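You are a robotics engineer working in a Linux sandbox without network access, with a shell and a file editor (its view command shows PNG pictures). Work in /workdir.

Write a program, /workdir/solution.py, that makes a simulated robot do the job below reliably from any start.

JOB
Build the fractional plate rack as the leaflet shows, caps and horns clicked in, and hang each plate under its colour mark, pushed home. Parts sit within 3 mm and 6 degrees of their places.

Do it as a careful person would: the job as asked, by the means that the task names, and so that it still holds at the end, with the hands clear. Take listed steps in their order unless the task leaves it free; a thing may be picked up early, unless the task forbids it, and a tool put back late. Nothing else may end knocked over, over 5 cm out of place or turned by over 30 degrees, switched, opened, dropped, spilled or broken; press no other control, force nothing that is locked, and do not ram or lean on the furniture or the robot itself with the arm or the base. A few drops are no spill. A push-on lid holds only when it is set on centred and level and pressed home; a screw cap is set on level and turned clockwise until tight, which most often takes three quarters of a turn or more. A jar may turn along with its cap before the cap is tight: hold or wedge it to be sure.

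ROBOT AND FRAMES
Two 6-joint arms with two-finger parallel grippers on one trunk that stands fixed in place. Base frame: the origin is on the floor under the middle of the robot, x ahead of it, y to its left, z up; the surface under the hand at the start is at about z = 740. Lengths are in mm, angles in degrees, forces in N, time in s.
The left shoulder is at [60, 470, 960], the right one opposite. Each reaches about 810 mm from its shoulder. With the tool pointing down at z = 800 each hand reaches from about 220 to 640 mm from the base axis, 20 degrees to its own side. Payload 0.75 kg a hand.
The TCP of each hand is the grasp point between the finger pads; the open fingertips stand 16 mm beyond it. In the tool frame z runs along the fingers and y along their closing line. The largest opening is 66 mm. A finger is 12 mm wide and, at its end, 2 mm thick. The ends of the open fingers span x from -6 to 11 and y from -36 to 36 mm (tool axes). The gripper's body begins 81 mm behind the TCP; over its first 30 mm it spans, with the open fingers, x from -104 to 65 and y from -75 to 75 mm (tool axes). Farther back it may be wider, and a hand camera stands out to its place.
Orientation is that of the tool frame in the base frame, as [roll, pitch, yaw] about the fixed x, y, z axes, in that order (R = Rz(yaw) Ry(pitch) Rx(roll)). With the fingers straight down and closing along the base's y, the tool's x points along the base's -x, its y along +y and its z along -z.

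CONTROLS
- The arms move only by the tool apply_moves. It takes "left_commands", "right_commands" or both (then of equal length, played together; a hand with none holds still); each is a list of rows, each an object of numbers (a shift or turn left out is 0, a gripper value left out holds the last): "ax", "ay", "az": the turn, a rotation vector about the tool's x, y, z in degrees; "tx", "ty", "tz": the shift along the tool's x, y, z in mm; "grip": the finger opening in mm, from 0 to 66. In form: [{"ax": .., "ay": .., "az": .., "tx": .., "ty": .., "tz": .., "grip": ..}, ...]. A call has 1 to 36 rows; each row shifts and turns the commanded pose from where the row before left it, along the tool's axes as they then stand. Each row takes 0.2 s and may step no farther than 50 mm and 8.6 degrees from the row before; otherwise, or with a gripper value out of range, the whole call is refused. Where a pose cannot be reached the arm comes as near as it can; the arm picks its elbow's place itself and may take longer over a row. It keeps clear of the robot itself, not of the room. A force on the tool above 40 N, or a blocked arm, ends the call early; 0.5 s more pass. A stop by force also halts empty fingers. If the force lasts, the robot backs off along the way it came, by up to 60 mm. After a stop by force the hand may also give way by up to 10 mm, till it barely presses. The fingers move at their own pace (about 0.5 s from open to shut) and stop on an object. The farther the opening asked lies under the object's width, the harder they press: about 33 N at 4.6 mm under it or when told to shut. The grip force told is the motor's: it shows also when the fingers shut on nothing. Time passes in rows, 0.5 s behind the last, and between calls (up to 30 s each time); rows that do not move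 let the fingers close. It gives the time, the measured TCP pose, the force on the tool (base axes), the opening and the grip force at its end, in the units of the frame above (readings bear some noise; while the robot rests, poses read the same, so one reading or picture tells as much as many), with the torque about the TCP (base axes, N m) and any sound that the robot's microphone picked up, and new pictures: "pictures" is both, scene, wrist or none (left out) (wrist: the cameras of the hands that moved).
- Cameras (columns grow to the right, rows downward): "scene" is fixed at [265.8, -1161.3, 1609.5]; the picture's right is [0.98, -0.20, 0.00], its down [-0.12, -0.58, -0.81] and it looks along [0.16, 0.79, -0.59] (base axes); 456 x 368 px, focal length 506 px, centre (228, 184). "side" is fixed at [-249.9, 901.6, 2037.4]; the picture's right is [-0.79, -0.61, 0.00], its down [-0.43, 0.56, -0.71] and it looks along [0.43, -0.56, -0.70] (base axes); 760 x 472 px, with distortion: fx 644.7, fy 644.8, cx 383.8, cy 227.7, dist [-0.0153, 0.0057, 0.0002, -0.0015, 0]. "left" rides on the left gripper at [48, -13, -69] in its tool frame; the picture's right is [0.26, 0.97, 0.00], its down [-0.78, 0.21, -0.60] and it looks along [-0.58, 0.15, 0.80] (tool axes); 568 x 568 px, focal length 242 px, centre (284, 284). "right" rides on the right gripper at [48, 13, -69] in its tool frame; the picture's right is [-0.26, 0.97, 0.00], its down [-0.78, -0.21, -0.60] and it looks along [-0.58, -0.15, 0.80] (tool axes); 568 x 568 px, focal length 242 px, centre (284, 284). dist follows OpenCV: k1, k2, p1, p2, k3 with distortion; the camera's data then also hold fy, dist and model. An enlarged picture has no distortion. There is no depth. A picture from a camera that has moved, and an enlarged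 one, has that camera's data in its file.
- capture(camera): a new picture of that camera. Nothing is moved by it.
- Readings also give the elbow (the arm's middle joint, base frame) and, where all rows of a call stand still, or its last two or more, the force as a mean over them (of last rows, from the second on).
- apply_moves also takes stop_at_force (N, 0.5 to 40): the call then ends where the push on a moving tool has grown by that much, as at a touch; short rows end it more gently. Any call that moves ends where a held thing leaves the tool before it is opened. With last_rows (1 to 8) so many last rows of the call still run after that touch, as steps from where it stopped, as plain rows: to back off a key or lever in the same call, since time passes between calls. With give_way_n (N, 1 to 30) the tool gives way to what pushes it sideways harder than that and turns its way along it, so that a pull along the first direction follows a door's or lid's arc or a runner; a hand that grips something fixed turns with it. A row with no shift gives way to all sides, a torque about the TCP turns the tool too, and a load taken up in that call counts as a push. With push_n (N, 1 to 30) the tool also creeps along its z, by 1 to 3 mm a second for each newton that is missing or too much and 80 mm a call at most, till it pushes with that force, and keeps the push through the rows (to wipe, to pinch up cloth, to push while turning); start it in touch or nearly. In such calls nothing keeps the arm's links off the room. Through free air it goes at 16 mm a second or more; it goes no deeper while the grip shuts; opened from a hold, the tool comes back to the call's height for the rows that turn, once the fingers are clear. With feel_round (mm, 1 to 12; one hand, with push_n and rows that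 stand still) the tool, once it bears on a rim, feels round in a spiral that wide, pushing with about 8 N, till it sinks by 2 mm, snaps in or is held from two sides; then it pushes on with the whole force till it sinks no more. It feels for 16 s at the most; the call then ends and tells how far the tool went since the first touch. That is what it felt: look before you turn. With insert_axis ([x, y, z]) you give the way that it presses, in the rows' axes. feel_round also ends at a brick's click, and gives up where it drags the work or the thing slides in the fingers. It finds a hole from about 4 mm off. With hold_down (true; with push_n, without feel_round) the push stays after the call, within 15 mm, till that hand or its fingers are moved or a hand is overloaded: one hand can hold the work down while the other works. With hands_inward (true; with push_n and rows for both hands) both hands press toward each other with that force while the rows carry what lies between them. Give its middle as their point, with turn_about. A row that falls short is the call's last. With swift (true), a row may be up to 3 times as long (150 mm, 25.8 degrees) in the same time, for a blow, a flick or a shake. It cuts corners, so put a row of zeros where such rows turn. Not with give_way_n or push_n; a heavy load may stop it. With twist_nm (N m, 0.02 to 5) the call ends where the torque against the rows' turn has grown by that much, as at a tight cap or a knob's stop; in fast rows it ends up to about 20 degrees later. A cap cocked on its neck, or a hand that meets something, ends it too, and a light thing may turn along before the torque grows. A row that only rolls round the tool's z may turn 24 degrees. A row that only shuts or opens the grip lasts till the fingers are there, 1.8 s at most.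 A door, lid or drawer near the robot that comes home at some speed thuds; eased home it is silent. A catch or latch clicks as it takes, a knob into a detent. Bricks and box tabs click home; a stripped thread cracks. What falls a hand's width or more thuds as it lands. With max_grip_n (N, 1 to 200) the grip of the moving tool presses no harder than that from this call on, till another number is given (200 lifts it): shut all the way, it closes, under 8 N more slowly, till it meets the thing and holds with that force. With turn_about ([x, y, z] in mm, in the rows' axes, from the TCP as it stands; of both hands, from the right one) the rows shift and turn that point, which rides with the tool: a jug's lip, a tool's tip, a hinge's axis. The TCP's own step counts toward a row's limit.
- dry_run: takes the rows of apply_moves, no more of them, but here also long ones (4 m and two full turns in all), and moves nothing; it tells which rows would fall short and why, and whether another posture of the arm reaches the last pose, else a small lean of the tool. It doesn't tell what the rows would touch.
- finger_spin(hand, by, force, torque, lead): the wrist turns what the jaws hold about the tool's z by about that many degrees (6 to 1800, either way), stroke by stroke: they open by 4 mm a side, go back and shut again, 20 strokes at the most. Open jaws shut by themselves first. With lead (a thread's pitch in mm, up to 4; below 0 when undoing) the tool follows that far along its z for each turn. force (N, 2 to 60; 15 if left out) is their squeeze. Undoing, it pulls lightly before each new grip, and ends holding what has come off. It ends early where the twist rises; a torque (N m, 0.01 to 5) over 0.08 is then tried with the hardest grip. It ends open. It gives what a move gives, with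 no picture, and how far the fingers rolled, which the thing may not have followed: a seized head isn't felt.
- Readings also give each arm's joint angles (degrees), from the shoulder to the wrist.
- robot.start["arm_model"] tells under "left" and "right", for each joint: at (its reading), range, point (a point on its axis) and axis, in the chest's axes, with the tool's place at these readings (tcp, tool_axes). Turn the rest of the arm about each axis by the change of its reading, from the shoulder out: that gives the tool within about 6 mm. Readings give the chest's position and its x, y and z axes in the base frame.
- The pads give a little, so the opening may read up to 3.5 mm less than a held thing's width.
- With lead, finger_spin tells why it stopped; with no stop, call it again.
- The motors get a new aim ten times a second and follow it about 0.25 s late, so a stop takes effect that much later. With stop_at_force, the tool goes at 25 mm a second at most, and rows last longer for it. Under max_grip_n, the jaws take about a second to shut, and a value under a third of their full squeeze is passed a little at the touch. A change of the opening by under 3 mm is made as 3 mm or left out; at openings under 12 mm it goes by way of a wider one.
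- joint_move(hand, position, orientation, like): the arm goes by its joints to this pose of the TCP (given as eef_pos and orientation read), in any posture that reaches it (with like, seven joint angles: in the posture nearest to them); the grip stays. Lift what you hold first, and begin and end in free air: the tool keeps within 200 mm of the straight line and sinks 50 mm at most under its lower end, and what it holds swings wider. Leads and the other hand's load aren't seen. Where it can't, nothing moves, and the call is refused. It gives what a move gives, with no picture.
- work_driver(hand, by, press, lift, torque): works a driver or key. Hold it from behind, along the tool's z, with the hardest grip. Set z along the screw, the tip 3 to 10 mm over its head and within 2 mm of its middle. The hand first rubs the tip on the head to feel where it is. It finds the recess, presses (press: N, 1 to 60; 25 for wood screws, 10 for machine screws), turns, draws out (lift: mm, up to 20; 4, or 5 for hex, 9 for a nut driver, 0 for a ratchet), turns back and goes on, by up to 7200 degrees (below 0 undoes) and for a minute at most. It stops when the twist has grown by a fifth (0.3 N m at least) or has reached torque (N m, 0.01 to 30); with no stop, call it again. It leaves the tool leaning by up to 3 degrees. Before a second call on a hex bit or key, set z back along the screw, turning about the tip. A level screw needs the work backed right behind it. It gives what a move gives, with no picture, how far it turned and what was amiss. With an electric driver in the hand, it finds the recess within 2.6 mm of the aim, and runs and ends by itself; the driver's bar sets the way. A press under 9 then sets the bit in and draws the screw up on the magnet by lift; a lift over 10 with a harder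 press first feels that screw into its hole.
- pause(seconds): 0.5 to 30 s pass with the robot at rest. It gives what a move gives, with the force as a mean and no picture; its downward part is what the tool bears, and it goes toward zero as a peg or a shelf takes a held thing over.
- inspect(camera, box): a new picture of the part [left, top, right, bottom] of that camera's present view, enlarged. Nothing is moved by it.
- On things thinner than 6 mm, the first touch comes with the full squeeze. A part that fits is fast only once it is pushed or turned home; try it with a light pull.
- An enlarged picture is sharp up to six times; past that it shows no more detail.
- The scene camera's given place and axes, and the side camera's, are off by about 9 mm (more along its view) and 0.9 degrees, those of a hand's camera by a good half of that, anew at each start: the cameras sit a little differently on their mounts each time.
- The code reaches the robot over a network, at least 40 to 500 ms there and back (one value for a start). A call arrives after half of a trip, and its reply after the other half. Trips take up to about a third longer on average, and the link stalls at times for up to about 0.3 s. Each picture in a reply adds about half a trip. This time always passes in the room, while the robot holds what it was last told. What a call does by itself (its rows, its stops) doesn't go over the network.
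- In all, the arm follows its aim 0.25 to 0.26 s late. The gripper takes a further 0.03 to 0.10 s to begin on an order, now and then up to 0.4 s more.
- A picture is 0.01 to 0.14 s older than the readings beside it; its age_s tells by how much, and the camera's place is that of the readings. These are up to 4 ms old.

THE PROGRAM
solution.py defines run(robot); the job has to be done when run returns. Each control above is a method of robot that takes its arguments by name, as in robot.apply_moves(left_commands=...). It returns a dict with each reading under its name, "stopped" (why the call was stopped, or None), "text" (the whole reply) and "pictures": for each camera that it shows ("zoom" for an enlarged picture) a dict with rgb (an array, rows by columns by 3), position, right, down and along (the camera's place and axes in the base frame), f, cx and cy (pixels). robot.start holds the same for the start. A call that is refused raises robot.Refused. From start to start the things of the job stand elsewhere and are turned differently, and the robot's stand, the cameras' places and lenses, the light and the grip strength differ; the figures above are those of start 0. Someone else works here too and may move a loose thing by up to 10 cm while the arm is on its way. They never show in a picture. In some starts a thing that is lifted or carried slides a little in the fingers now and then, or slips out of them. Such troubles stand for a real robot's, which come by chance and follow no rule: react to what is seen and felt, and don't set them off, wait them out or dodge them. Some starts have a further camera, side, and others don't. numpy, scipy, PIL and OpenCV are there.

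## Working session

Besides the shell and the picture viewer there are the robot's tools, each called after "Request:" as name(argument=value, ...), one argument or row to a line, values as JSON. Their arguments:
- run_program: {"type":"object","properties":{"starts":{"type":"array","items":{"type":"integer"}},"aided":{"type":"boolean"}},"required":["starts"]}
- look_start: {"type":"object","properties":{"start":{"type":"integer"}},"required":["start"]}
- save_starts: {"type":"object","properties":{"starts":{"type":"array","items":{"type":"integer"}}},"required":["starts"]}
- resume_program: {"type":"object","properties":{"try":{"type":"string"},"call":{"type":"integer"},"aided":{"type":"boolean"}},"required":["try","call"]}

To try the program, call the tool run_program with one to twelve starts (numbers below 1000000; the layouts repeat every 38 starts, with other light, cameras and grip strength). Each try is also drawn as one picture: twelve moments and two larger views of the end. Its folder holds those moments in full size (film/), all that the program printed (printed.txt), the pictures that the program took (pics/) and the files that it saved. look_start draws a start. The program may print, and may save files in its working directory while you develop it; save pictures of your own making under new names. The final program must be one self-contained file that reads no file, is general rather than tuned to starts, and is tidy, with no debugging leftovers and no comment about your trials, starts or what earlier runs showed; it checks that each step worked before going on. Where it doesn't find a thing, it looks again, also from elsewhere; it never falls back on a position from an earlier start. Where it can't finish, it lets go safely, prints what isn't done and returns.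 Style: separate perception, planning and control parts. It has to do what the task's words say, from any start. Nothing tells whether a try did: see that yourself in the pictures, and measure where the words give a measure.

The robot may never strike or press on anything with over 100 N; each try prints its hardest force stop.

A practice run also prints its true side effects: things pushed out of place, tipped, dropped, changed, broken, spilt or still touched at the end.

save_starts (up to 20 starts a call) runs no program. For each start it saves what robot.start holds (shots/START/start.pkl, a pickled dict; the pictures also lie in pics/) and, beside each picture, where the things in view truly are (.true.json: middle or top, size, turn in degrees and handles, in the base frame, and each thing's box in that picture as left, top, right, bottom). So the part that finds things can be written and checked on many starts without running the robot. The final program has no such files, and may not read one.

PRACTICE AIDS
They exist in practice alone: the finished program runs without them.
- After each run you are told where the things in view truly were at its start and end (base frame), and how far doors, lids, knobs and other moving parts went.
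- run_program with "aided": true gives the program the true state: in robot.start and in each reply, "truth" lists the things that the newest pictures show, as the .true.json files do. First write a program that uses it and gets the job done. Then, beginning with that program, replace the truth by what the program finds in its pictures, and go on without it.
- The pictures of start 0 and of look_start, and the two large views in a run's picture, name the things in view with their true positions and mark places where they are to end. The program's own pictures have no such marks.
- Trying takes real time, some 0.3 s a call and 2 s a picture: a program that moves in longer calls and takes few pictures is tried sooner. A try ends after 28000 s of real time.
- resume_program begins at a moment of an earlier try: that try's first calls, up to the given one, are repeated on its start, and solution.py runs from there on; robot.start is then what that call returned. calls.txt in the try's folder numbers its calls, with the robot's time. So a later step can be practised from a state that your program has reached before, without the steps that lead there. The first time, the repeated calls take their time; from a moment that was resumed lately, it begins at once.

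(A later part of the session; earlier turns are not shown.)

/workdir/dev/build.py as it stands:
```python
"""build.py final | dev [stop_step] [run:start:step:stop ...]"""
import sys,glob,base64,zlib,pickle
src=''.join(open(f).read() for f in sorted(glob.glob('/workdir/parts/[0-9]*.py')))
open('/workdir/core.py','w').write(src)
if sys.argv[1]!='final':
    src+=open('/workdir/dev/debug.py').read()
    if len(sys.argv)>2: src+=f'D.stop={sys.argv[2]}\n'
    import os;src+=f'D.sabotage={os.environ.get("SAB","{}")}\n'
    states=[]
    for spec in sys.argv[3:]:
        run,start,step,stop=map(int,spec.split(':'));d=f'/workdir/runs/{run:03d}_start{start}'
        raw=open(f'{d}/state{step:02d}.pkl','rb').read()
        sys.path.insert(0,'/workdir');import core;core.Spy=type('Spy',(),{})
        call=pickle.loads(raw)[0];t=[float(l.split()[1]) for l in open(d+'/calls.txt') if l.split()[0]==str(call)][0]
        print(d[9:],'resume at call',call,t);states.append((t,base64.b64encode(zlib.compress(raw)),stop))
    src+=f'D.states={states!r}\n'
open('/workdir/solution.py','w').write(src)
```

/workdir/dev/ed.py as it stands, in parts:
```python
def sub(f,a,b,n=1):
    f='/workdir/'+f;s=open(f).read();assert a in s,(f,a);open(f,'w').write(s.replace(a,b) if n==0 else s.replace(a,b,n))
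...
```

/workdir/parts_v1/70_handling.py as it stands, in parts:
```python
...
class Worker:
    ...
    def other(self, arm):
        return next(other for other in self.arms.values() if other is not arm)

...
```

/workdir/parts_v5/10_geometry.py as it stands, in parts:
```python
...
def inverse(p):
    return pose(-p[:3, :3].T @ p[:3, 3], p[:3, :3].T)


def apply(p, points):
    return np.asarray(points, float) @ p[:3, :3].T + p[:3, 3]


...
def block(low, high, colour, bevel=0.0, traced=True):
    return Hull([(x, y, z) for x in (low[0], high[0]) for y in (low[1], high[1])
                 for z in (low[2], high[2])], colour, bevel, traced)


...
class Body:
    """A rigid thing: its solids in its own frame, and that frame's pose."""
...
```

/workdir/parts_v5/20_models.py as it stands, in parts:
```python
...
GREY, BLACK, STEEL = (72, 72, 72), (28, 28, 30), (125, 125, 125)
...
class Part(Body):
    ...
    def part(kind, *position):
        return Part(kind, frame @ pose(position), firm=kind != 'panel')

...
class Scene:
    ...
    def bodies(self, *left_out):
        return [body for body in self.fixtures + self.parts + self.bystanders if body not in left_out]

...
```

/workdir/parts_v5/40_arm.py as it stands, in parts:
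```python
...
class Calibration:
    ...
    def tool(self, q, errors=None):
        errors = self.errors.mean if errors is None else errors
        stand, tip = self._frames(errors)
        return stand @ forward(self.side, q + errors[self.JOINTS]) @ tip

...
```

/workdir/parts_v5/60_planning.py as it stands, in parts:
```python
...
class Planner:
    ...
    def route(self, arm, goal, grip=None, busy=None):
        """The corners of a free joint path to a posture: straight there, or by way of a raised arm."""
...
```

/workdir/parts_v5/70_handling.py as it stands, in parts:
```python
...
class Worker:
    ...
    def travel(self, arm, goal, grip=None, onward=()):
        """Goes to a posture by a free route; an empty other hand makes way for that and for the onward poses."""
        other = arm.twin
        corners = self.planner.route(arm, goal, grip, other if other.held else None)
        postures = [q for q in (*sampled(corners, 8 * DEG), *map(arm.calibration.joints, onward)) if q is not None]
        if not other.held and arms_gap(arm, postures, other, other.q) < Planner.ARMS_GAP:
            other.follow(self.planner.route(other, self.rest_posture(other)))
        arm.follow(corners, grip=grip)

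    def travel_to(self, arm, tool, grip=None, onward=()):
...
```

```bash
cd /workdir && grep -n "keep_out\|LEFT_END" parts/* dev/*.py | grep -v "^dev/old" | head -20; cat dev/debug.py | head -220
```

```text
parts/20_models.py:132:    LEFT_END = 460.0
parts/20_models.py:138:        self.keep_out = Body('keep out', [block([-250, self.LEFT_END, 0], [350, 1200, 180], GREY)], frame)
parts/20_models.py:147:        return self.bodies(*left_out) + [self.keep_out]
parts/35_sight.py:179:        evidence *= apply(inverse(self.scene.frame), places)[:, 1] < Scene.LEFT_END

# ---------------- development only ----------------
import pickle, base64, sys, io, time, traceback, types
np.set_printoptions(precision=1, suppress=True, linewidth=250)
class D: sabotage={}; dump=True; fits=[]; calls=0; n=0; t=0; worker=None; truth=[]; robot=None; stop=None; state=None; save=True
_out=open('log.txt','a');_print=print
def print(*a): _print(*a,file=_out,flush=True)
def log(*a): print(f'[{D.calls} {D.t:.0f}s]',*a)
def dd(x): return np.asarray(x)*[1,1,1,57.3,57.3,57.3]
class Spy:
    class Refused(Exception): pass
    def __init__(s,r): s.r=r;s.start=r.start
    def __getattr__(s,n):
        if n.startswith('__') or n=='r': raise AttributeError(n)
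        f=getattr(s.r,n)
        def g(**k):
            rep=f(**k);D.calls+=1;D.t=rep.get('time_s',D.t)
            if rep.get('truth'): D.truth=rep['truth']
            if n=='apply_moves':
                extra=[l for l in rep['text'].split('\n') if not l.startswith(('left_','right_','chest','time_s','right joints','left joints','truth','stops so far'))]
                if extra: log('   TEXT',' | '.join(extra)[:400])
            return rep
        return g
    def __getstate__(s): return {}
def kit(p):
    return inverse(D.worker.scene.fixtures[1].pose)@p
def truth_of(part):
    if not D.truth or D.worker.scene is None: return ''
    y0=min((-120,-70,-20,30),key=lambda y:abs(y-D.worker.scene.fixtures[1].pose[1,3]));c=apply(kit(part.pose),[0,0,50] if part.kind=='panel' else [0,0,-3.5] if part.kind=='cap' else [0,0,0])
    L=[t for t in D.truth if part.kind in t['name'] and part.kind!='leaflet']
    if not L: return ''
    t=min(L,key=lambda t:np.linalg.norm(np.array(t['centre'])-[490,y0,740]-c));return f"err {c-(np.array(t['centre'])-[490,y0,740])} yaw {t.get('yaw')} tilt {t.get('tilt')}"
def shot(fit,name):
    if not D.save: return
    ims=[]
    for e in fit.edges:
        im=np.ascontiguousarray((255*(e.picture.rgb[:,:,::-1]/255.)**.75).astype(np.uint8))
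        for p,k in zip(e.pixels,e.agreement()): cv2.circle(im,(int((p[0]-.5)*16),int((p[1]-.5)*16)),14,(0,255,0) if k>.4 else (0,0,255),-1,cv2.LINE_AA,4)
        if im.shape[0]==im.shape[1]: im=im[::-1,::-1]
        ims.append(cv2.resize(im,(im.shape[1]*568//im.shape[0],568)))
    cv2.imwrite(f'd{D.calls:03d}_{name}.jpg',np.hstack(ims))
def wrap(cls,name,after=None,before=None):
    f=getattr(cls,name)
    def g(s,*a,**k):
        b=before(s,*a,**k) if before else None
        r=f(s,*a,**k)
        if after: after(s,r,b,*a,**k)
        return r
    setattr(cls,name,g)
_fi=Fit.__init__
def _init(s,*a,**k): _fi(s,*a,**k);s.bodies=[b.at(b.pose) for b in s.bodies];D.fit=s;D.fits=D.fits[-40:]+[s]
Fit.__init__=_init
def a_bear(s,r,b,name,view,*a):
    f=D.fit;log(f'   bear {name} q{f.quality:.2f}/{f.support:.0f} {dd(f.twist)}'+('' if r else ' BAD'))
    if not r: shot(f,'bear')
wrap(Sight,'_take_bearings',a_bear)
def a_meas(s,r,b,part,views,*a,**k):
    f=D.fit;P=kit(f.pose);log(f'   meas {part.kind} q{f.quality:.2f}/{f.support:.0f} d{dd(f.twist)} sd{np.sqrt(np.diag(f.covariance))[:3]} at {P[:3,3]} {"ax" if part.kind in ROUND else "r"}{P[:3,0].round(2).tolist() if part.kind in ROUND else rotvec(P)/DEG}',truth_of(part.at(f.pose)),'' if r else 'BAD');shot(f,part.kind)
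    arm=D.worker.holder(part)
    if arm and part.kind in RINGS: log('   tip radii',np.linalg.norm(apply(inverse(part.pose)@arm.tool,np.array(FINGER[:2]))[:,1:],axis=1))
    if D.dump: pickle.dump((part,views,a,k,s.scene,D.truth),open(f'view{D.calls:03d}.pkl','wb'))
    if D.save and not r: pickle.dump((part,views,a,k,s.scene),open(f'bad{D.calls:03d}.pkl','wb'))
def a_loc(s,r,b,part,guesses,views,*a,**k):
    fits=D.fits[-len(guesses):];D.fit=r
    if 1<len(guesses)<10: log('   guesses',*[f'{f.score-.5*f.support:.0f}@{kit(f.pose)[0,3]:.1f},{kit(f.pose)[2,3]:.0f}' for f in fits[:9]])
    a_meas(s,r.good,b,part,views,*a,**k)
wrap(Sight,'_match',a_loc)
wrap(Sight,'find_eye',lambda s,r,b,arm:log('eye',arm.side,round(float(max(f.quality for f in D.fits[-9:])),2),dd(difference(arm.eye,arm.mount))))
wrap(Sight,'find_kit',lambda s,r,b:log('kit',r and (s.scene.base.pose[:3,3],rotvec(s.scene.base.pose)/DEG)))
def all_truth(kind):
    y0=min((-120,-70,-20,30),key=lambda y:abs(y-D.worker.scene.frame[1,3]))
    return [((np.array(t['centre'])-[490,y0,740]).astype(int).tolist(),t.get('yaw'),t.get('tilt')) for t in D.truth if kind in t['name']]
def b_search(s,part,*a):
    log('search for',part.kind,all_truth(part.kind))
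_ov=Sight.overview
def overview(s):
    views=_ov(s)
    if D.calls>30: pickle.dump((D.searched,views,s.scene,D.truth),open(f'search{D.calls:03d}.pkl','wb'))
    return views
Sight.overview=overview
wrap(Sight,'search',None,lambda s,part,*a:setattr(D,'searched',part));D.searched=None
wrap(Sight,'search',lambda s,r,b,part,*a,**k:log('search',part.kind,[(round(float(f.quality),2),round(f.support),kit(f.pose)[:3,3].round().astype(int).tolist()) for f in r]),b_search)
def a_follow(s,r,b,*legs,touching=False,**k):
    path=legs[-1]
    e=difference(s.tool,s.calibration.tool(path[-1]));log(f'  {s.side[0]} {"touch" if touching else "move"} {np.linalg.norm(s.tool[:3,3]-b):.0f} err {dd(e)} dq{((s.q-path[-1])/DEG*100).round().astype(int)} F{s.force} g{s.opening}')
wrap(Arm,'follow',a_follow,lambda s,*a,**k:s.tool[:3,3])
wrap(Arm,'grip',lambda s,r,b,o:log(f'  {s.side[0]} grip {o} -> {s.opening} {s.reply[s.side+"_grasp_force"]}N'))
_call=Arm._call
def call(s,rows,**k):
    T=s.tool;r=_call(s,rows,**k)
    if D.push is not None: log(f'  {s.side[0]} push {D.push:.0f} moved {dd(difference(s.tool,T))} F{s.force} g{s.opening}');D.push=None
    return r
Arm._call=call;D.push=None
wrap(Arm,'exert',None,lambda s,p,*f:setattr(D,'push',np.linalg.norm(f,axis=1).max()))
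def show_plan(what,t):
    if t.arm: log(f' {what} {t.cost:.1f} {t.arm.side} w{t.grasp.width}',*[f'q{(t.arm.calibration.joints(T)/DEG).round().astype(int)} z{T[:3,2]}' for T in t.tools])
    else: log(what,'none')
wrap(Worker,'grasp',None,lambda s,part,plan:show_plan('grasp '+part.kind,plan))
wrap(Worker,'carry',None,lambda s,plan,place:show_plan('carry',plan))
wrap(Worker,'_touch',None,lambda s,r,w:log(' touch plan',r[0].side,apply(kit(r[1]),TIP),r[1][:3,2],r[1][:3,0],'q',(r[0].calibration.joints(r[1])/DEG).round().astype(int)))
_so=slide_of
def slide_of(*a,**k): D.slide=r=_so(*a,**k);return r
def a_rack(s,r,b):
    P=kit(s.scene.base.pose);log(f' rack q{D.slide[2]:.2f} sure {D.slide[1]:.1f} d{dd(D.slide[0])} at',P[:3,3],rotvec(P)/DEG,'' if r else 'BAD')
wrap(Sight,'follow_rack',a_rack)
wrap(ClickStep,'push_again',None,lambda s:log('=== PUSH AGAIN',s.name))
wrap(Job,'review',None,lambda s,st:log('=== REVIEW',len(st)))
_play=Arm._play
def play(s,path,grip=None,**k):
    if s.held and D.drop is not None and not s.twin.held and grip is None:
        if s.held is not D.dropping[0] or s is not D.dropping[1]: D.dropping=(s.held,s,forward(s.side,s.q)[:3,3])
        far=np.array([np.linalg.norm(forward(s.side,q)[:3,3]-D.dropping[2]) for q in path])
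        if (far>D.drop).any() and not (D.late and D.first in (None,s)):
            at=int((far>D.drop).argmax());log('### DROP',s.held.kind,'after',round(far[at]),'row',at,'of',len(path));D.drop=None
            rows=s.drive.moving(np.vstack([s.q,path[:at+1]]))+[{'grip':min(s.opening+5,66)},{},{},{},{},{'grip':0},{},{},{},{}]
            s._call(rows);raise Trouble('not dropped')
        D.first=D.first or s
    return _play(s,path,grip,**k)
Arm._play=play;D.drop=None;D.rng=None
_do=Job.do
def do(s,step,*a,**k):
    if D.rng is None: D.rng=np.random.default_rng(int(abs(s.worker.arms['left'].q.sum())*1e6))
    D.drop=D.rng.uniform(25,85) if D.rng.random()<D.sabotage.get(step.kind,0) and not step.part else None
    D.dropping=(None,None,None);D.first=None;D.late=step.kind=='horn' and len(step.place.sides)==1 and step.place.sides[0]=='left'
    _do(s,step,*a,**k)
Job.do=do
class Stop(BaseException): pass
def b_do(s,step,**k):
    k=s.steps.index(step);log('=== STEP',k,step.name)
    s.worker.link.start=None
    for a in s.worker.arms.values(): a.reply=None
    pickle.dump((D.calls,k,s),open(f'state{k:02d}.pkl','wb'))
    if D.stop is not None and k>=D.stop: raise Stop
wrap(Job,'do',None,b_do)
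def _gs(s): return {k:v for k,v in s.__dict__.items() if k!='shades'}
Picture.__getstate__=_gs
_wi=Worker.__init__
def wi(s,r): D.worker=s;_wi(s,r)
Worker.__init__=wi
_mod=types.ModuleType('core');_mod.__dict__.update({k:v for k,v in globals().items() if not k.startswith('__')});sys.modules['core']=_mod
for _k,_v in list(globals().items()):
    if isinstance(_v,type) and _v.__module__==globals().get('__name__'): _v.__module__='core'
_run=run
def run(robot):
    spy=Spy(robot);Spy.Refused=robot.Refused
    try:
        if robot.start['time_s']==0: return _run(spy)
        import zlib
        state=min(D.states,key=lambda e:abs(e[0]-robot.start['time_s']));D.stop=state[2]
        D.calls,k,rack=pickle.loads(zlib.decompress(base64.b64decode(state[1])));D.worker=w=rack.worker;w.link.robot=spy
        resume(rack,k)
    except Stop: log('stopped for practice')
    except Exception as e: traceback.print_exc(file=_out);_print('CRASH',repr(e)[:150],D.calls)
    finally: log('cpu',round(time.process_time()))
def resume(rack,k):
    for p in rack.worker.scene.parts: p.__dict__.setdefault('missed',[]);p.solids=SOLIDS[p.kind]
    for p in rack.steps: p.__dict__.setdefault('presses',0)
    try: rack.build()
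    except Trouble as e: print('Stopped',e)
    rack.leave()
```

```bash
cd /workdir && cat > tmp/e1.py <<'EOF'
from ed import *
sub('parts/20_models.py', """        self.keep_out = Body('keep out', [block([-250, self.LEFT_END, 0], [350, 1200, 180], GREY)], frame)
""", "")
sub('parts/20_models.py', """        return self.bodies(*left_out) + [self.keep_out]
""", """        \"\"\"The bodies, and the space beyond the stands, but for as much as a part that has rolled there needs.\"\"\"
        end = max(self.LEFT_END, *(apply(inverse(self.frame), part.position)[1] + 75 for part in self.parts))
        return self.bodies(*left_out) + [Body('keep out', [block([-250, end, 0], [350, 1200, 180], GREY)], self.frame)]
""")
sub('parts/70_handling.py', """        corners = self.planner.route(arm, goal, grip, other if other.held else None)
""", """        try:
            corners = self.planner.route(arm, goal, grip, other if other.held else None)
        except Trouble:
            arm.mishaps.append(arm.calibration.tool(goal))
            raise
""")
EOF
./py tmp/e1.py && sed -n 1,267p parts/10_geometry.py | grep -n "class Hull" -A45 | head -90
```

```text
122:class Hull:
123-    """A convex solid whose edges are rounded by `bevel`."""
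124-
125-    def __init__(self, corners, colour, bevel=0.0, traced=True):
126-        self.corners = np.array(corners, float)
127-        self.colour, self.bevel, self.traced = colour, bevel, traced
128-        hull = ConvexHull(self.corners)
129-        normals = hull.equations[:, :3]
130-        edges = sorted((*sorted(set(hull.simplices[a]) & set(hull.simplices[b])), a, b)
131-                       for a in range(len(normals)) for b in hull.neighbors[a]
132-                       if a < b and normals[a] @ normals[b] < 0.995)
133-        first, last, left, right = np.array(edges).T
134-        self.faces = np.stack([normals[left], normals[right]], axis=1)
135-        inset = bevel * self.faces.sum(1) / (1 + (normals[left] * normals[right]).sum(1))[:, None]
136-        self.start, self.span = self.corners[first] - inset, self.corners[last] - self.corners[first]
137-        self.planes, self.triangles = np.unique(hull.equations.round(4), axis=0), self.corners[hull.simplices]
138-        self.centre = (self.corners.min(0) + self.corners.max(0)) / 2
139-        self.radius = np.linalg.norm(self.corners - self.centre, axis=1).max()
140-
141-    def outline(self, eye, pitch):
142-        """Edge points that face the eye, their tangents, and outward normals on the silhouette."""
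143-        facing = np.einsum('efk,ek->ef', self.faces, eye - self.start) > 0
144-        length = np.linalg.norm(self.span, axis=1)
145-        tangent = self.span / length[:, None]
146-        middle = unit(self.faces.sum(1))
147-        out = unit(np.cross(tangent, eye - self.start))
148-        out *= np.sign((out * middle).sum(1))[:, None] * ~facing.all(1)[:, None]
149-        origin = self.start + self.bevel * np.where(facing.all(1)[:, None], middle, out)
150-        free = np.maximum(length - 2 * self.bevel, 0)
151-        count = np.round(free / pitch).astype(int) * facing.any(1)
152-        edge = np.repeat(np.arange(len(count)), count)
153-        part = (np.arange(len(edge)) - np.repeat(np.cumsum(count) - count, count) + 0.5) / count[edge]
154-        along = self.bevel + part * free[edge]
155-        return origin[edge] + along[:, None] * tangent[edge], tangent[edge], out[edge]
156-
157-    def entry(self, eye, rays):
158-        """How far along each unit ray the solid is entered; infinite for a miss."""
159-        slope = rays @ self.planes[:, :3].T
160-        room = -(self.planes[:, :3] @ eye + self.planes[:, 3] + 0.3 * self.bevel + 0.05)
161-        reach = room / np.where(slope == 0, 1e-12, slope)
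162-        near = np.where(slope < 0, reach, 0).max(1)
163-        far = np.where(slope >= 0, reach, np.inf).min(1)
164-        return np.where(near < far, near, np.inf)
165-
166-    def depth(self, points):
167-        """How deep points lie inside the solid; negative outside."""
```

```bash
cd /workdir && SAB="dict(panel=.5,cap=.7,horn=1)" ./py dev/build.py dev 6
```

```text
(no output)
```

Request:
run_program(
  starts=[106,109,110,112],
  aided=true,
)

```text
start 106: the program ran to its end; ended at 304 s after 202 calls; force stops 0; side effects: none; picture: runs/041_start106/film.png
truly, at the start (base frame, mm): plywood back panel middle [595.0, 30.0, 796.0], turned -90.0 degrees; rubber bumper middle [415.0, -362.0, 779.0], turned -90.0 degrees; orange eighth-kilo plate middle [415.0, 293.0, 788.0], turned -90.0 degrees; orange eighth-kilo plate middle [487.0, 293.0, 788.0], turned -90.0 degrees; orange eighth-kilo plate middle [451.0, 413.0, 788.0], turned -90.0 degrees; orange eighth-kilo plate middle [523.0, 413.0, 788.0], turned -90.0 degrees; rubber bumper middle [451.0, -362.0, 779.0], turned -90.0 degrees; teal quarter-kilo plate middle [451.0, 292.0, 792.0], turned -90.0 degrees; teal quarter-kilo plate middle [559.0, 292.0, 792.0], turned -90.0 degrees; teal quarter-kilo plate middle [415.0, 412.0, 792.0], turned -90.0 degrees; teal quarter-kilo plate middle [559.0, 412.0, 792.0], turned -90.0 degrees; rubber bumper middle [487.0, -361.0, 779.0], turned -90.0 degrees; white half-kilo plate middle [523.0, 292.0, 796.0], turned -90.0 degrees; white half-kilo plate middle [487.0, 412.0, 796.0], turned -90.0 degrees; channel cap middle [290.0, -88.0, 747.0], turned 21.0 degrees; channel cap middle [296.0, -288.0, 747.0], turned -158.0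 degrees
truly, at the end (base frame, mm): plywood back panel middle [491.0, 30.0, 802.0], turned -90.0 degrees; rubber bumper middle [415.0, -362.0, 779.0], turned -90.0 degrees; orange eighth-kilo plate middle [415.0, 293.0, 788.0], turned -90.0 degrees; orange eighth-kilo plate middle [487.0, 293.0, 788.0], turned -90.0 degrees; orange eighth-kilo plate middle [451.0, 413.0, 788.0], turned -90.0 degrees; orange eighth-kilo plate middle [523.0, 413.0, 788.0], turned -90.0 degrees; rubber bumper middle [451.0, -362.0, 779.0], turned -90.0 degrees; teal quarter-kilo plate middle [451.0, 292.0, 792.0], turned -90.0 degrees; teal quarter-kilo plate middle [559.0, 292.0, 792.0], turned -90.0 degrees; teal quarter-kilo plate middle [415.0, 412.0, 792.0], turned -90.0 degrees; teal quarter-kilo plate middle [559.0, 412.0, 792.0], turned -90.0 degrees; rubber bumper middle [487.0, -361.0, 779.0], turned -90.0 degrees; white half-kilo plate middle [523.0, 292.0, 796.0], turned -90.0 degrees; white half-kilo plate middle [487.0, 412.0, 796.0], turned -90.0 degrees; channel cap middle [490.0, 197.0, 850.0], turned 91.0 degrees; channel cap middle [306.0, -296.0, 747.0], turned 10.0 degrees

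start 109: the program ran to its end; ended at 480 s after 295 calls; force stops 0; side effects: none; picture: runs/041_start109/film.png
truly, at the start (base frame, mm): plywood back panel middle [644.0, -119.0, 790.0], turned -96.0 degrees; rubber bumper middle [415.0, -512.0, 779.0], turned -90.0 degrees; orange eighth-kilo plate middle [415.0, 143.0, 788.0], turned -90.0 degrees; orange eighth-kilo plate middle [487.0, 143.0, 788.0], turned -90.0 degrees; orange eighth-kilo plate middle [451.0, 263.0, 788.0], turned -90.0 degrees; orange eighth-kilo plate middle [523.0, 263.0, 788.0], turned -90.0 degrees; rubber bumper middle [451.0, -512.0, 779.0], turned -90.0 degrees; teal quarter-kilo plate middle [451.0, 142.0, 792.0], turned -90.0 degrees; teal quarter-kilo plate middle [559.0, 142.0, 792.0], turned -90.0 degrees; teal quarter-kilo plate middle [415.0, 262.0, 792.0], turned -90.0 degrees; teal quarter-kilo plate middle [559.0, 262.0, 792.0], turned -90.0 degrees; rubber bumper middle [487.0, -512.0, 779.0], turned -90.0 degrees; white half-kilo plate middle [523.0, 142.0, 796.0], turned -90.0 degrees; white half-kilo plate middle [487.0, 262.0, 796.0], turned -90.0 degrees; channel cap middle [421.0, -400.0, 747.0], turned 165.0 degrees; channel cap middle [274.0, -289.0, 747.0], turned 173.0 degrees
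truly, at the end (base frame, mm): plywood back panel middle [490.0, -119.0, 802.0], turned -90.0 degrees; rubber bumper middle [415.0, -512.0, 779.0], turned -90.0 degrees; orange eighth-kilo plate middle [415.0, 143.0, 788.0], turned -90.0 degrees; orange eighth-kilo plate middle [487.0, 143.0, 788.0], turned -90.0 degrees; orange eighth-kilo plate middle [451.0, 263.0, 788.0], turned -90.0 degrees; orange eighth-kilo plate middle [523.0, 263.0, 788.0], turned -90.0 degrees; rubber bumper middle [451.0, -512.0, 779.0], turned -90.0 degrees; teal quarter-kilo plate middle [451.0, 142.0, 792.0], turned -90.0 degrees; teal quarter-kilo plate middle [559.0, 142.0, 792.0], turned -90.0 degrees; teal quarter-kilo plate middle [415.0, 262.0, 792.0], turned -90.0 degrees; teal quarter-kilo plate middle [559.0, 262.0, 792.0], turned -90.0 degrees; rubber bumper middle [487.0, -512.0, 779.0], turned -90.0 degrees; white half-kilo plate middle [523.0, 142.0, 796.0], turned -90.0 degrees; white half-kilo plate middle [487.0, 262.0, 796.0], turned -90.0 degrees; channel cap middle [490.0, -287.0, 850.0], turned -90.0 degrees; channel cap middle [490.0, 47.0, 850.0], turned 90.0 degrees

start 110: the program ran to its end; ended at 177 s after 109 calls; force stops 9, the hardest at 51 N; side effects: pr panel is still touched; picture: runs/041_start110/film.png
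truly, at the start (base frame, mm): plywood back panel middle [539.0, -19.0, 782.0], turned -90.0 degrees; rubber bumper middle [415.0, -412.0, 779.0], turned -90.0 degrees; orange eighth-kilo plate middle [415.0, 243.0, 788.0], turned -90.0 degrees; orange eighth-kilo plate middle [487.0, 243.0, 788.0], turned -90.0 degrees; orange eighth-kilo plate middle [451.0, 363.0, 788.0], turned -90.0 degrees; orange eighth-kilo plate middle [523.0, 363.0, 788.0], turned -90.0 degrees; rubber bumper middle [451.0, -412.0, 779.0], turned -90.0 degrees; teal quarter-kilo plate middle [451.0, 242.0, 792.0], turned -90.0 degrees; teal quarter-kilo plate middle [559.0, 242.0, 792.0], turned -90.0 degrees; teal quarter-kilo plate middle [415.0, 362.0, 792.0], turned -90.0 degrees; teal quarter-kilo plate middle [559.0, 362.0, 792.0], turned -90.0 degrees; rubber bumper middle [487.0, -411.0, 779.0], turned -90.0 degrees; white half-kilo plate middle [523.0, 242.0, 796.0], turned -90.0 degrees; white half-kilo plate middle [487.0, 362.0, 796.0], turned -90.0 degrees; channel cap middle [706.0, -288.0, 747.0], turned 134.0 degrees; channel cap middle [622.0, -506.0, 747.0], turned 37.0 degrees
truly, at the end (base frame, mm): plywood back panel middle [614.0, -105.0, 848.0], turned -109.0 degrees; rubber bumper middle [415.0, -412.0, 779.0], turned -90.0 degrees; orange eighth-kilo plate middle [415.0, 243.0, 788.0], turned -90.0 degrees; orange eighth-kilo plate middle [487.0, 243.0, 788.0], turned -90.0 degrees; orange eighth-kilo plate middle [451.0, 363.0, 788.0], turned -90.0 degrees; orange eighth-kilo plate middle [523.0, 363.0, 788.0], turned -90.0 degrees; rubber bumper middle [451.0, -412.0, 779.0], turned -90.0 degrees; teal quarter-kilo plate middle [451.0, 242.0, 792.0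], turned -90.0 degrees; teal quarter-kilo plate middle [559.0, 242.0, 792.0], turned -90.0 degrees; teal quarter-kilo plate middle [415.0, 362.0, 792.0], turned -90.0 degrees; teal quarter-kilo plate middle [559.0, 362.0, 792.0], turned -90.0 degrees; rubber bumper middle [487.0, -411.0, 779.0], turned -90.0 degrees; white half-kilo plate middle [523.0, 242.0, 796.0], turned -90.0 degrees; white half-kilo plate middle [487.0, 362.0, 796.0], turned -90.0 degrees; channel cap middle [706.0, -288.0, 747.0], turned 134.0 degrees; channel cap middle [622.0, -506.0, 747.0], turned 37.0 degrees

start 112: the program ran to its end; ended at 516 s after 331 calls; force stops 0; side effects: none; picture: runs/041_start112/film.png
truly, at the start (base frame, mm): plywood back panel middle [595.0, -20.0, 796.0], turned -90.0 degrees; rubber bumper middle [415.0, -412.0, 779.0], turned -90.0 degrees; orange eighth-kilo plate middle [415.0, 243.0, 788.0], turned -90.0 degrees; orange eighth-kilo plate middle [487.0, 243.0, 788.0], turned -90.0 degrees; orange eighth-kilo plate middle [451.0, 363.0, 788.0], turned -90.0 degrees; orange eighth-kilo plate middle [523.0, 363.0, 788.0], turned -90.0 degrees; rubber bumper middle [451.0, -412.0, 779.0], turned -90.0 degrees; teal quarter-kilo plate middle [451.0, 242.0, 792.0], turned -90.0 degrees; teal quarter-kilo plate middle [559.0, 242.0, 792.0], turned -90.0 degrees; teal quarter-kilo plate middle [415.0, 362.0, 792.0], turned -90.0 degrees; teal quarter-kilo plate middle [559.0, 362.0, 792.0], turned -90.0 degrees; rubber bumper middle [487.0, -412.0, 779.0], turned -90.0 degrees; white half-kilo plate middle [523.0, 242.0, 796.0], turned -90.0 degrees; white half-kilo plate middle [487.0, 362.0, 796.0], turned -90.0 degrees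; channel cap middle [472.0, -256.0, 747.0], turned -75.0 degrees; channel cap middle [292.0, -309.0, 747.0], turned -166.0 degrees
truly, at the end (base frame, mm): plywood back panel middle [490.0, -19.0, 802.0], turned -90.0 degrees; rubber bumper middle [415.0, -412.0, 779.0], turned -90.0 degrees; orange eighth-kilo plate middle [415.0, 243.0, 788.0], turned -90.0 degrees; orange eighth-kilo plate middle [487.0, 243.0, 788.0], turned -90.0 degrees; orange eighth-kilo plate middle [451.0, 363.0, 788.0], turned -90.0 degrees; orange eighth-kilo plate middle [523.0, 363.0, 788.0], turned -90.0 degrees; rubber bumper middle [451.0, -412.0, 779.0], turned -90.0 degrees; teal quarter-kilo plate middle [451.0, 242.0, 792.0], turned -90.0 degrees; teal quarter-kilo plate middle [559.0, 242.0, 792.0], turned -90.0 degrees; teal quarter-kilo plate middle [415.0, 362.0, 792.0], turned -90.0 degrees; teal quarter-kilo plate middle [559.0, 362.0, 792.0], turned -90.0 degrees; rubber bumper middle [487.0, -412.0, 779.0], turned -90.0 degrees; white half-kilo plate middle [523.0, 242.0, 796.0], turned -90.0 degrees; white half-kilo plate middle [487.0, 362.0, 796.0], turned -90.0 degrees; channel cap middle [490.0, 147.0, 850.0], turned -90.0 degrees; channel cap middle [490.0, -187.0, 850.0], turned -89.0 degrees
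```

```bash
cd /workdir; for s in 106 109 110 112; do echo "== $s"; dev/sm 41 $s 110 900; done; cat dev/lg
```

```text
== 106
14 s[(0.82,248,[105,-1,6])];24 s[(0.88,201,[-195,-318,11])];30 s[(0.88,176,[-200,-118,11])];30 gl5.8w12;!the panel has caught on a post;!the panel has caught on a post;86 gl3.4w30.2;95 
DROP cap after 39;!the cap slip;101 s[(0.91,150,[-208,-125,11])];101 gl2.4w30.2;128 gr0.6w30.2;137 
DROP cap after 93;!the cap slip;147 s[(0.88,268,[-186,-323,4])];!the cap is out of reach;151 s[(0.78,123,[-186,-327,4])];!the cap is out of reach;155 s[(0.78,104,[-186,-327,3])];!the cap is out of reach;159 s[(0.77,120,[-186,-327,3])];!the cap is out of reach;163 s[(0.78,107,[-186,-327,3])];!the cap is out of reach;167 s[(0.78,123,[-186,-327,3])];!the cap is out of reach;171 s[(0.71,118,[-186,-327,10])];171 gr0.6w30.2;!the cap has caught on the post;Stopped: the right cap could not be put in.;Not done: the right cap,the horn under the white mark,the horn under the orange mark,the horn under the teal m;

== 109
14 s[(0.83,200,[155,1,0])];24 s[(0.85,194,[-217,-170,11])];30 s[(0.91,201,[-69,-283,10])];30 gr4.8w12;57 gr2.9w30.2;!the cap is no longer where it was;70 s[(0.85,229,[-165,-155,11])];70 gr2.9w30.2;77 
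DROP cap after 68;!the cap slip;89 s[(0.74,170,[-192,-171,11])];89 gr2.8w30.2;113 gr0.1w30.2;121 
DROP cap after 73;!the cap slip;133 s[(0.75,255,[-62,-264,10])];133 gr0.1w30.2;158 gr3.3w47.4;165 
DROP horn after 56;!the horn slip;171 s[(0.89,340,[83,-400,26])];171 gr3.3w47.4;201 gr3.3w47.4;209 
DROP horn after 47;!the horn slip;215 s[(0.91,207,[74,-400,27])];215 gr3.3w47.4;244 gr3.2w47.4;251 
DROP horn after 56;!the horn slip;263 s[(0.82,315,[30,-361,24])];263 gr5.3w47.4;

== 110
14 s[(0.77,328,[81,1,3])];24 s[(0.88,191,[216,-268,10])];30 s[(0.81,171,[133,-486,11])];30 gr4.9w12;37 
DROP panel after 86;!the panel slip;45 s[];50 s[];56 s[];62 s[(0.58,396,[83,-34,6])];68 s[];68 gl14.2w49.0;78 TEXT stopped in row 4 (left hand): the force on the tool passed its limit at 40 N (the readings are from af;!the left arm has met something;82 TEXT stopped in row 4 (left hand): the force on the tool passed its limit at 40 N (the readings are from af;!the left arm has met something;86 TEXT stopped in row 3 (left hand): the force on the tool passed its limit at 40 N (the readings are from af;!the left arm has met something;90 TEXT stopped in row 3 (left hand): the force on the tool passed its limit at 40 N (the readings are from af;!the left arm has met something;94 TEXT stopped in row 3 (left hand): the force on the tool passed its limit at 40 N (the readings are from af;!the left arm has met something;98 TEXT stopped in row 3 (left hand): the force on the tool passed its limit a

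== 112
14 s[(0.76,343,[106,0,6])];24 s[(0.85,217,[-198,-290,11])];30 s[(0.93,238,[-18,-236,11])];30 gr6.5w12;!the panel has slid in the fingers;61 gr0.2w30.2;!the cap is no longer where it was;74 s[(0.86,270,[-181,-387,11])];74 gr0.2w30.2;81 
DROP cap after 39;!the cap slip;93 s[(0.91,220,[-39,-244,11])];93 gr0.2w30.2;114 gl0.4w30.2;139 gr0.4w30.2;164 gr3.2w47.4;170 
DROP horn after 57;!the horn slip;176 s[(0.88,344,[88,-241,26])];176 gr3.1w47.4;205 gr0.0w47.4;215 gl2.8w47.4;224 
DROP horn after 68;!the horn slip;242 s[(0.53,310,[-122,43,40])];252 s[(0.87,282,[-122,46,38])];252 gl1.5w47.4;283 gr3.3w47.4;291 
DROP horn after 76;!the horn slip;297 s[(0.93,177,[91,-320,26])];297 gr3.1w47.4;

#!/bin/bash
# lg run from_call to_call : compact log
d=$(ls -d /workdir/runs/$(printf %03d $1)_* | head -1); [ -n "$4" ] && d=/workdir/runs/$(printf %03d $1)_start$4
awk -v a=$2 -v b=$3 '{if(match($0,/^\[[0-9]+/)) n=substr($0,2,RLENGTH-1)+0; if(n>=a&&n<=b) print}' $d/log.txt | grep -v 'bear .*\]$' | grep -v 'TEXT stops so far' | grep -E '^(\[|core|[A-Za-z])' | grep -v '^Traceback' | sed -E 's/ +/ /g; s/\[ /[/g; s/ \]/]/g; s/ dq\[[^]]*\]//; s/\| stops so far.*//; s/ sd\[[^]]*\]//; s/^\[([0-9]+) [0-9]+s\]/\1/' | cut -c1-230
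```

```bash
cd /workdir && dev/lg 41 30 86 106 | cut -c1-200
```

```text
30 meas cap q0.88/176 d[-0. 6. -0.1 -0.1 -0.2 21.6] at [-200. -117.8 10.9] r[-0.2 -0.1 111.6] err [0. 0.2 0.4] yaw 21.0 tilt 0 
30 search cap [(0.88, 176, [-200, -118, 11])]
30 === STEP 0 the panel
30 grasp panel 5.8 left w12 q[-34 63 32 -20 58 62] z[0.2 -0.5 -0.9] q[-39 42 71 -26 44 67] z[0.1 -0.5 -0.9]
31 l move 340 err [1. 0.6 -7.4 0.6 0.8 0.1] F[-13.9 8.4 0.9] g29.9
32 meas panel q0.94/309 d[1.2 2.1 0.6 -0.5 -0.1 -0.1] at [106.5 1.4 6.9] r[-0.6 -0.2 -0.2] err [1.3 1.9 0.9] yaw -90.0 tilt 90 
33 l move 31 err [1.2 -0.1 1.2 -0. -0. -0.2] F[-1.6 2.6 1.3] g29.9
34 meas panel q0.89/392 d[-0.1 1.7 0.6 0.1 -0.1 0.2] at [106.4 3. 7.5] r[-0.4 -0.3 -0.] err [1.2 3.4 1.5] yaw -90.0 tilt 90 
35 l move 32 err [-1.6 1.3 -1.3 0.1 -0. -0.3] F[-14. 10.3 1.9] g29.9
36 l move 2 err [-2.2 -0.1 -1.2 0.2 -0. -0.] F[-15.1 10.7 0.2] g29.9
37 l move 4 err [1. 1.4 -1.7 0.1 0.1 0.1] F[-16.1 10.7 1.2] g29.9
38 l move 2 err [-0.7 -0.4 -1.8 -0.1 0.1 0.2] F[-13.8 10.4 1.8] g29.9
39 l grip 0 -> 12.6 33.2N
40 l move 45 err [1.1 1.8 -4.9 0.4 0. 0.] F[11.8 -8.2 -6.5] g11.6
40 carry 0.7 left w12 q[-40 43 71 -26 44 67] z[0.1 -0.5 -0.9]
41 l move 134 err [-0.7 0.4 1.5 0.1 -0.1 -0.1] F[13.5 -10.2 -1.8] g11.6
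42 r move 294 err [2.8 0.6 -3.6 -0.5 -0.6 -0.1] F[-0.5 -6.5 1.5] g66.0
44 meas panel q0.78/531 d[0.3 -2.7 -1.7 -1.6 -4.1 1.3] at [4.3 -2.8 130.1] r[-1.7 -4.2 1.5] err [-0.4 0.6 1.] yaw -88.0 tilt 94 
45 l move 5 err [0.1 0.4 2.4 -0.2 -0.3 0.3] F[0.6 -0.8 1.2] g11.6
46 l move 4 err [0.4 0.3 -1.6 0.1 0.2 0.3] F[1.8 -1.8 0.7] g11.6
47 l move 1 err [0.2 0.7 -2.2 0.2 0.2 0.1] F[-4. 2.9 -2.1] g11.6
48 l move 1 err [-0.4 0.3 -3.2 0.1 0.2 -0.2] F[-4.4 3.9 -1.8] g11.6
49 l touch 12 err [0.3 -0.8 -3.8 0.3 0.2 -0.2] F[14.3 -11.4 -2.5] g11.6
50 l touch 2 err [-0.8 -0.7 0.6 -0.2 -0.1 -0.3] F[-4.3 3.1 -6.3] g11.6
51 l touch 19 err [0.5 -0.4 1.6 -0.1 -0.1 -0.1] F[-8.6 8.8 -2.4] g11.6
53 meas panel q0.75/531 d[0. -1.5 -0.3 -6.5 0.2 0.3] at [1.1 -12.3 94.6] r[-6.6 -0. 0.2] err [0.1 0.4 0.2] yaw -90.0 tilt 90 
54 l move 33 err [-0.6 -1.5 -0.8 0.2 0.1 -0.3] F[-1.2 2.4 -7.1] g11.6
the panel: the panel has caught on a post
56 rack q0.84 sure 2.6 d[-0.7 -0. 0. 0. 0. 0.] at [0. 0. 0.] [0. 0. 0.] 
56 carry 1.6 left w12 q[-41 48 58 -17 59 58] z[0. -0.4 -0.9]
57 l move 4 err [-0.9 -1. -2. 0.1 0.2 -0.2] F[-13.6 11.9 -6.2] g11.6
58 r move 68 err [-0.5 -0.8 -2.7 -0.5 0.1 -0.] F[-1.1 0.2 -4.7] g66.0
60 meas panel q0.79/507 d[0. 0.4 0.6 -0. -0.1 -0.] at [0.2 -1.8 127.4] r[0.2 0.1 -0.3] err [0.2 0. 0.4] yaw -90.0 tilt 90 
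61 l move 7 err [-0.2 0.1 -2.6 0.1 0.1 0.2] F[9.8 -9.6 -3.3] g11.6
62 l move 4 err [0.4 0.8 1. 0.2 -0.2 -0.2] F[12.1 -10.3 -2.5] g11.6
63 l move 2 err [-0.2 0.3 -1.1 0. 0.2 0.1] F[11.6 -9.9 0.8] g11.6
64 l touch 13 err [1. -1.1 -2.5 0.1 0.1 0.1] F[15.6 -12.4 -1.9] g11.6
65 l touch 2 err [-0.2 0.7 -0.9 0.4 -0. 0.1] F[-12.9 11.1 -5.1] g11.6
66 l touch 15 err [2.1 0. 4. -0.5 -0.4 0.4] F[-10.4 8.7 -2.3] g11.9
68 meas panel q0.86/510 d[0. -0.5 -0.4 -6.4 -0. 0.4] at [3.2 -10.7 95.6] r[-6.7 -0.3 0.8] err [-0.1 0.2 0.3] yaw -89.0 tilt 90 
69 l move 38 err [0.3 1. 5.2 -0. -0.4 0.1] F[-12.9 11.2 -6.6] g11.6
the panel: the panel has caught on a post
71 rack q0.79 sure 3.0 d[0.7 -0.1 0. 0. 0. 0.] at [0. 0. 0.] [0. 0. 0.] 
71 carry 3.8 left w12 q[-42 52 49 -10 67 53] z[0. -0.3 -1.]
72 l move 6 err [-0. 0.2 -2. 0.3 -0.1 -0.1] F[-13.1 12.8 -6.2] g11.6
74 meas panel q0.83/491 d[0. 0.5 0.2 -0.2 0.1 0.1] at [0.8 -0.6 127.] r[0.1 -0. 0.] err [0.8 0.3 -0.1] yaw -90.0 tilt 90 
75 l move 6 err [0.5 -0.2 -2.4 0.1 0.2 0.2] F[16.1 -14.7 -0.2] g11.6
76 l move 2 err [0.4 0.1 -0.9 0. 0.1 0.1] F[17.3 -15.5 0.1] g11.6
77 l touch 11 err [-0.1 -1.5 -0.8 0.2 0.3 -0.3] F[16.1 -16.3 -0.8] g11.6
78 l touch 7 err [-1. 0.5 -4.1 0.1 0.1 -0.4] F[6.9 -5.6 -0.5] g11.6
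79 l touch 15 err [-0.2 1. 0.6 -0. 0.2 -0.1] F[-8.7 8.5 -2.6] g11.6
81 meas panel q0.88/484 d[0. -0.2 0. 0. -0. -0.1] at [0.6 -0.5 91.6] r[-0.1 0. -0.2] err [0.6 0.6 0.6] yaw -90.0 tilt 90 
82 l touch 80 err [0.6 0.5 2. -0.2 -0. 0.1] F[1. 0.8 2.3] g11.9
83 l grip 20.0 -> 19.7 0.1N
84 l move 69 err [-1.2 -0.2 -1.2 0.2 0.1 -0.3] F[2.4 -1.6 -4.3] g19.7
86 guesses 231@0.6,12 230@0.5,13 224@0.4,14 -42@-1.0,37 -55@-0.8,50
86 meas panel q0.86/637 d[0.6 -0.5 0.4 -0.1 0.1 -0.] at [0.6 -0.5 12.4] r[-0.1 0.1 -0.] err [-0.4 -0.4 0.4] yaw -90.0 tilt 90 
86 === STEP 1 the left cap
86 grasp cap 3.4 left w30.2 q[-71 59 52 8 57 87] z[0.1 -0.1 -1.] q[-39 33 80 13 60 49] z[0.2 0.1 -1.]
```

```bash
cd /workdir && dev/lg 41 30 84 110 | grep -v "BAD$" | cut -c1-220; ls runs/041_start110/ | head -80
```

```text
30 meas cap q0.81/171 d[-0.3 -0.5 -0.4 0. 0.2 36.5] at [132.7 -486.3 10.6] r[0.2 0.1 126.7] err [0.7 -0.3 0.1] yaw 37.0 tilt 0 
30 search cap [(0.81, 171, [133, -486, 11])]
30 === STEP 0 the panel
30 grasp panel 4.9 right w12 q[49 44 86 -77 18 21] z[0.7 0.3 -0.7] q[41 49 58 13 58 -54] z[0.1 0.3 -0.9]
31 r move 296 err [-0.3 1.8 -1.9 -0.4 0.2 0.2] F[-5.3 -5.4 1.6] g30.0
32 meas panel q0.82/383 d[1. -0.5 1.5 0. -0.3 0.1] at [81.9 0.7 4.] r[0.1 -40.6 0.1] err [0.4 -0.4 -0.1] yaw -90.0 tilt 131 
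33 r move 36 err [0.2 -0.9 -0.4 -0. 0.2 -0.1] F[-6.4 -6.5 3.7] g30.0
34 meas panel q0.84/540 d[-0.8 -0.2 0.9 -0.1 -0.1 -0.1] at [81.1 0.5 4.8] r[-0. -40.7 0.] err [-0.5 -0.5 0.8] yaw -90.0 tilt 131 
35 r move 31 err [-0.5 -0.6 -0.8 -0.1 0.2 -0.1] F[-6.3 -6.7 3.1] g30.0
36 r grip 0 -> 12.2 31.0N
37 r move 46 err [1.1 0.5 -3. 0.1 0. -0.] F[6.4 9.6 -8.5] g11.8
37 carry 1.8 right w12 q[41 49 57 13 59 -54] z[0.1 0.3 -0.9]
37 ### DROP panel after 86 row 1 of 12
39 r move 31 err [-1.7 0.6 -0.8 -0.1 -0. 0.2] F[8.8 8. -2.7] g0.0
the panel: the panel has slipped from the fingers
41 rack q0.60 sure 1.1 d[-0.4 -0.4 0. 0. 0. -0.1] at [0. 0. 0.] [0. 0. 0.] 
41 search for panel [([119, -44, 42], -107.0, 38)]
45 search panel []
46 r move 287 err [-1.5 -0.6 1.1 0.6 -0.4 0.1] F[6. 5.8 1.9] g65.8
46 search for panel [([119, -44, 42], -107.0, 38)]
50 search panel []
51 l move 190 err [-1.3 -0.5 0.4 -0.4 0.1 0.1] F[6. -1.5 2.9] g66.0
52 r move 194 err [0.3 -0.4 -0.8 1.1 0.3 -0.1] F[6.2 1.5 3.2] g65.8
52 search for panel [([119, -44, 42], -107.0, 38)]
56 search panel []
57 l move 194 err [-0.6 0.2 -4.3 0. 0.5 -0.] F[-8.5 4.2 -3.1] g66.0
58 r move 194 err [-1.5 1.4 -3.7 0.2 0.5 0.4] F[-8.4 -3.4 -4.1] g65.8
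58 search for panel [([119, -44, 42], -107.0, 38)]
62 meas panel q0.58/396 d[3.3 -34.3 2.1 0.3 9.5 -17.2] at [83.4 -34.3 6.] r[6.3 49.2 -16.6] err [0.9 -0.9 -3.5] yaw -107.0 tilt 38 
62 search panel [(0.58, 396, [83, -34, 6])]
63 l move 245 err [0.9 -0.8 0.8 0.5 -0.2 -0.1] F[6.9 -8.3 0.4] g66.0
64 r move 250 err [0.7 -0.6 1.6 -0.5 -0.5 -0.1] F[5.6 7.6 1.5] g65.8
64 search for panel [([119, -44, 42], -107.0, 38)]
68 search panel []
68 grasp panel 14.2 left w49.0 q[-36 65 42 18 34 -33] z[0.6 -0.2 -0.8]
69 l move 382 err [0.4 3.3 -9.4 0.8 1.1 0.5] F[-7.8 6.6 2.1] g66.0
70 meas panel q0.66/171 d[4. 3.1 0.5 0.5 -1.3 0.2] at [87.3 -31.2 6.4] r[6.9 48. -16.] err [4.1 2.1 -2.3] yaw -107.0 tilt 38 
71 l move 32 err [-0. 1.9 -3. 0.2 0.4 -0.1] F[-13.3 9.8 3.5] g66.0
72 l move 2 err [-1.4 0.2 -2. 0.2 -0.2 -0.1] F[-13.3 10.3 3.6] g66.0
73 meas panel q0.69/179 d[-0.3 -0.2 -0.1 -0.1 0. 0.2] at [87. -31.4 6.4] r[6.8 48. -15.9] err [3.8 2. -2.4] yaw -107.0 tilt 38 
74 l move 14 err [-0.5 -0.7 -1.1 -0.1 -0. 0.2] F[-14.7 10.9 3.7] g66.0
75 l grip 0 -> 47.9 31.0N
76 l move 47 err [-1. 0.8 -1.7 0. 0. -0.2] F[-17.6 15.2 -1.1] g47.9
77 r move 295 err [-0.7 0.8 -0.7 0.9 -0.1 -0.2] F[6.5 0.3 2.9] g65.8
78 TEXT stopped in row 4 (left hand): the force on the tool passed its limit at 40 N (the readings are from after the stop); the commanded pose is now the measured one
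the panel: the left arm has met something
82 TEXT stopped in row 4 (left hand): the force on the tool passed its limit at 40 N (the readings are from after the stop); the commanded pose is now the measured one
the panel: the left arm has met something
bad045.pkl
bad050.pkl
bad056.pkl
bad068.pkl
calls.txt
d014_panel.jpg
d018_leaflet.jpg
d024_cap.jpg
d030_cap.jpg
d032_panel.jpg
d034_panel.jpg
d045_panel.jpg
d050_panel.jpg
d056_panel.jpg
d062_panel.jpg
d068_panel.jpg
d070_panel.jpg
d073_panel.jpg
film
film.png
log.txt
pics
printed.txt
search045.pkl
search050.pkl
search056.pkl
search062.pkl
search068.pkl
solution.py
state00.pkl
view014.pkl
view018.pkl
view024.pkl
view030.pkl
view032.pkl
view034.pkl
view045.pkl
view050.pkl
view056.pkl
view062.pkl
view068.pkl
view070.pkl
view073.pkl
```

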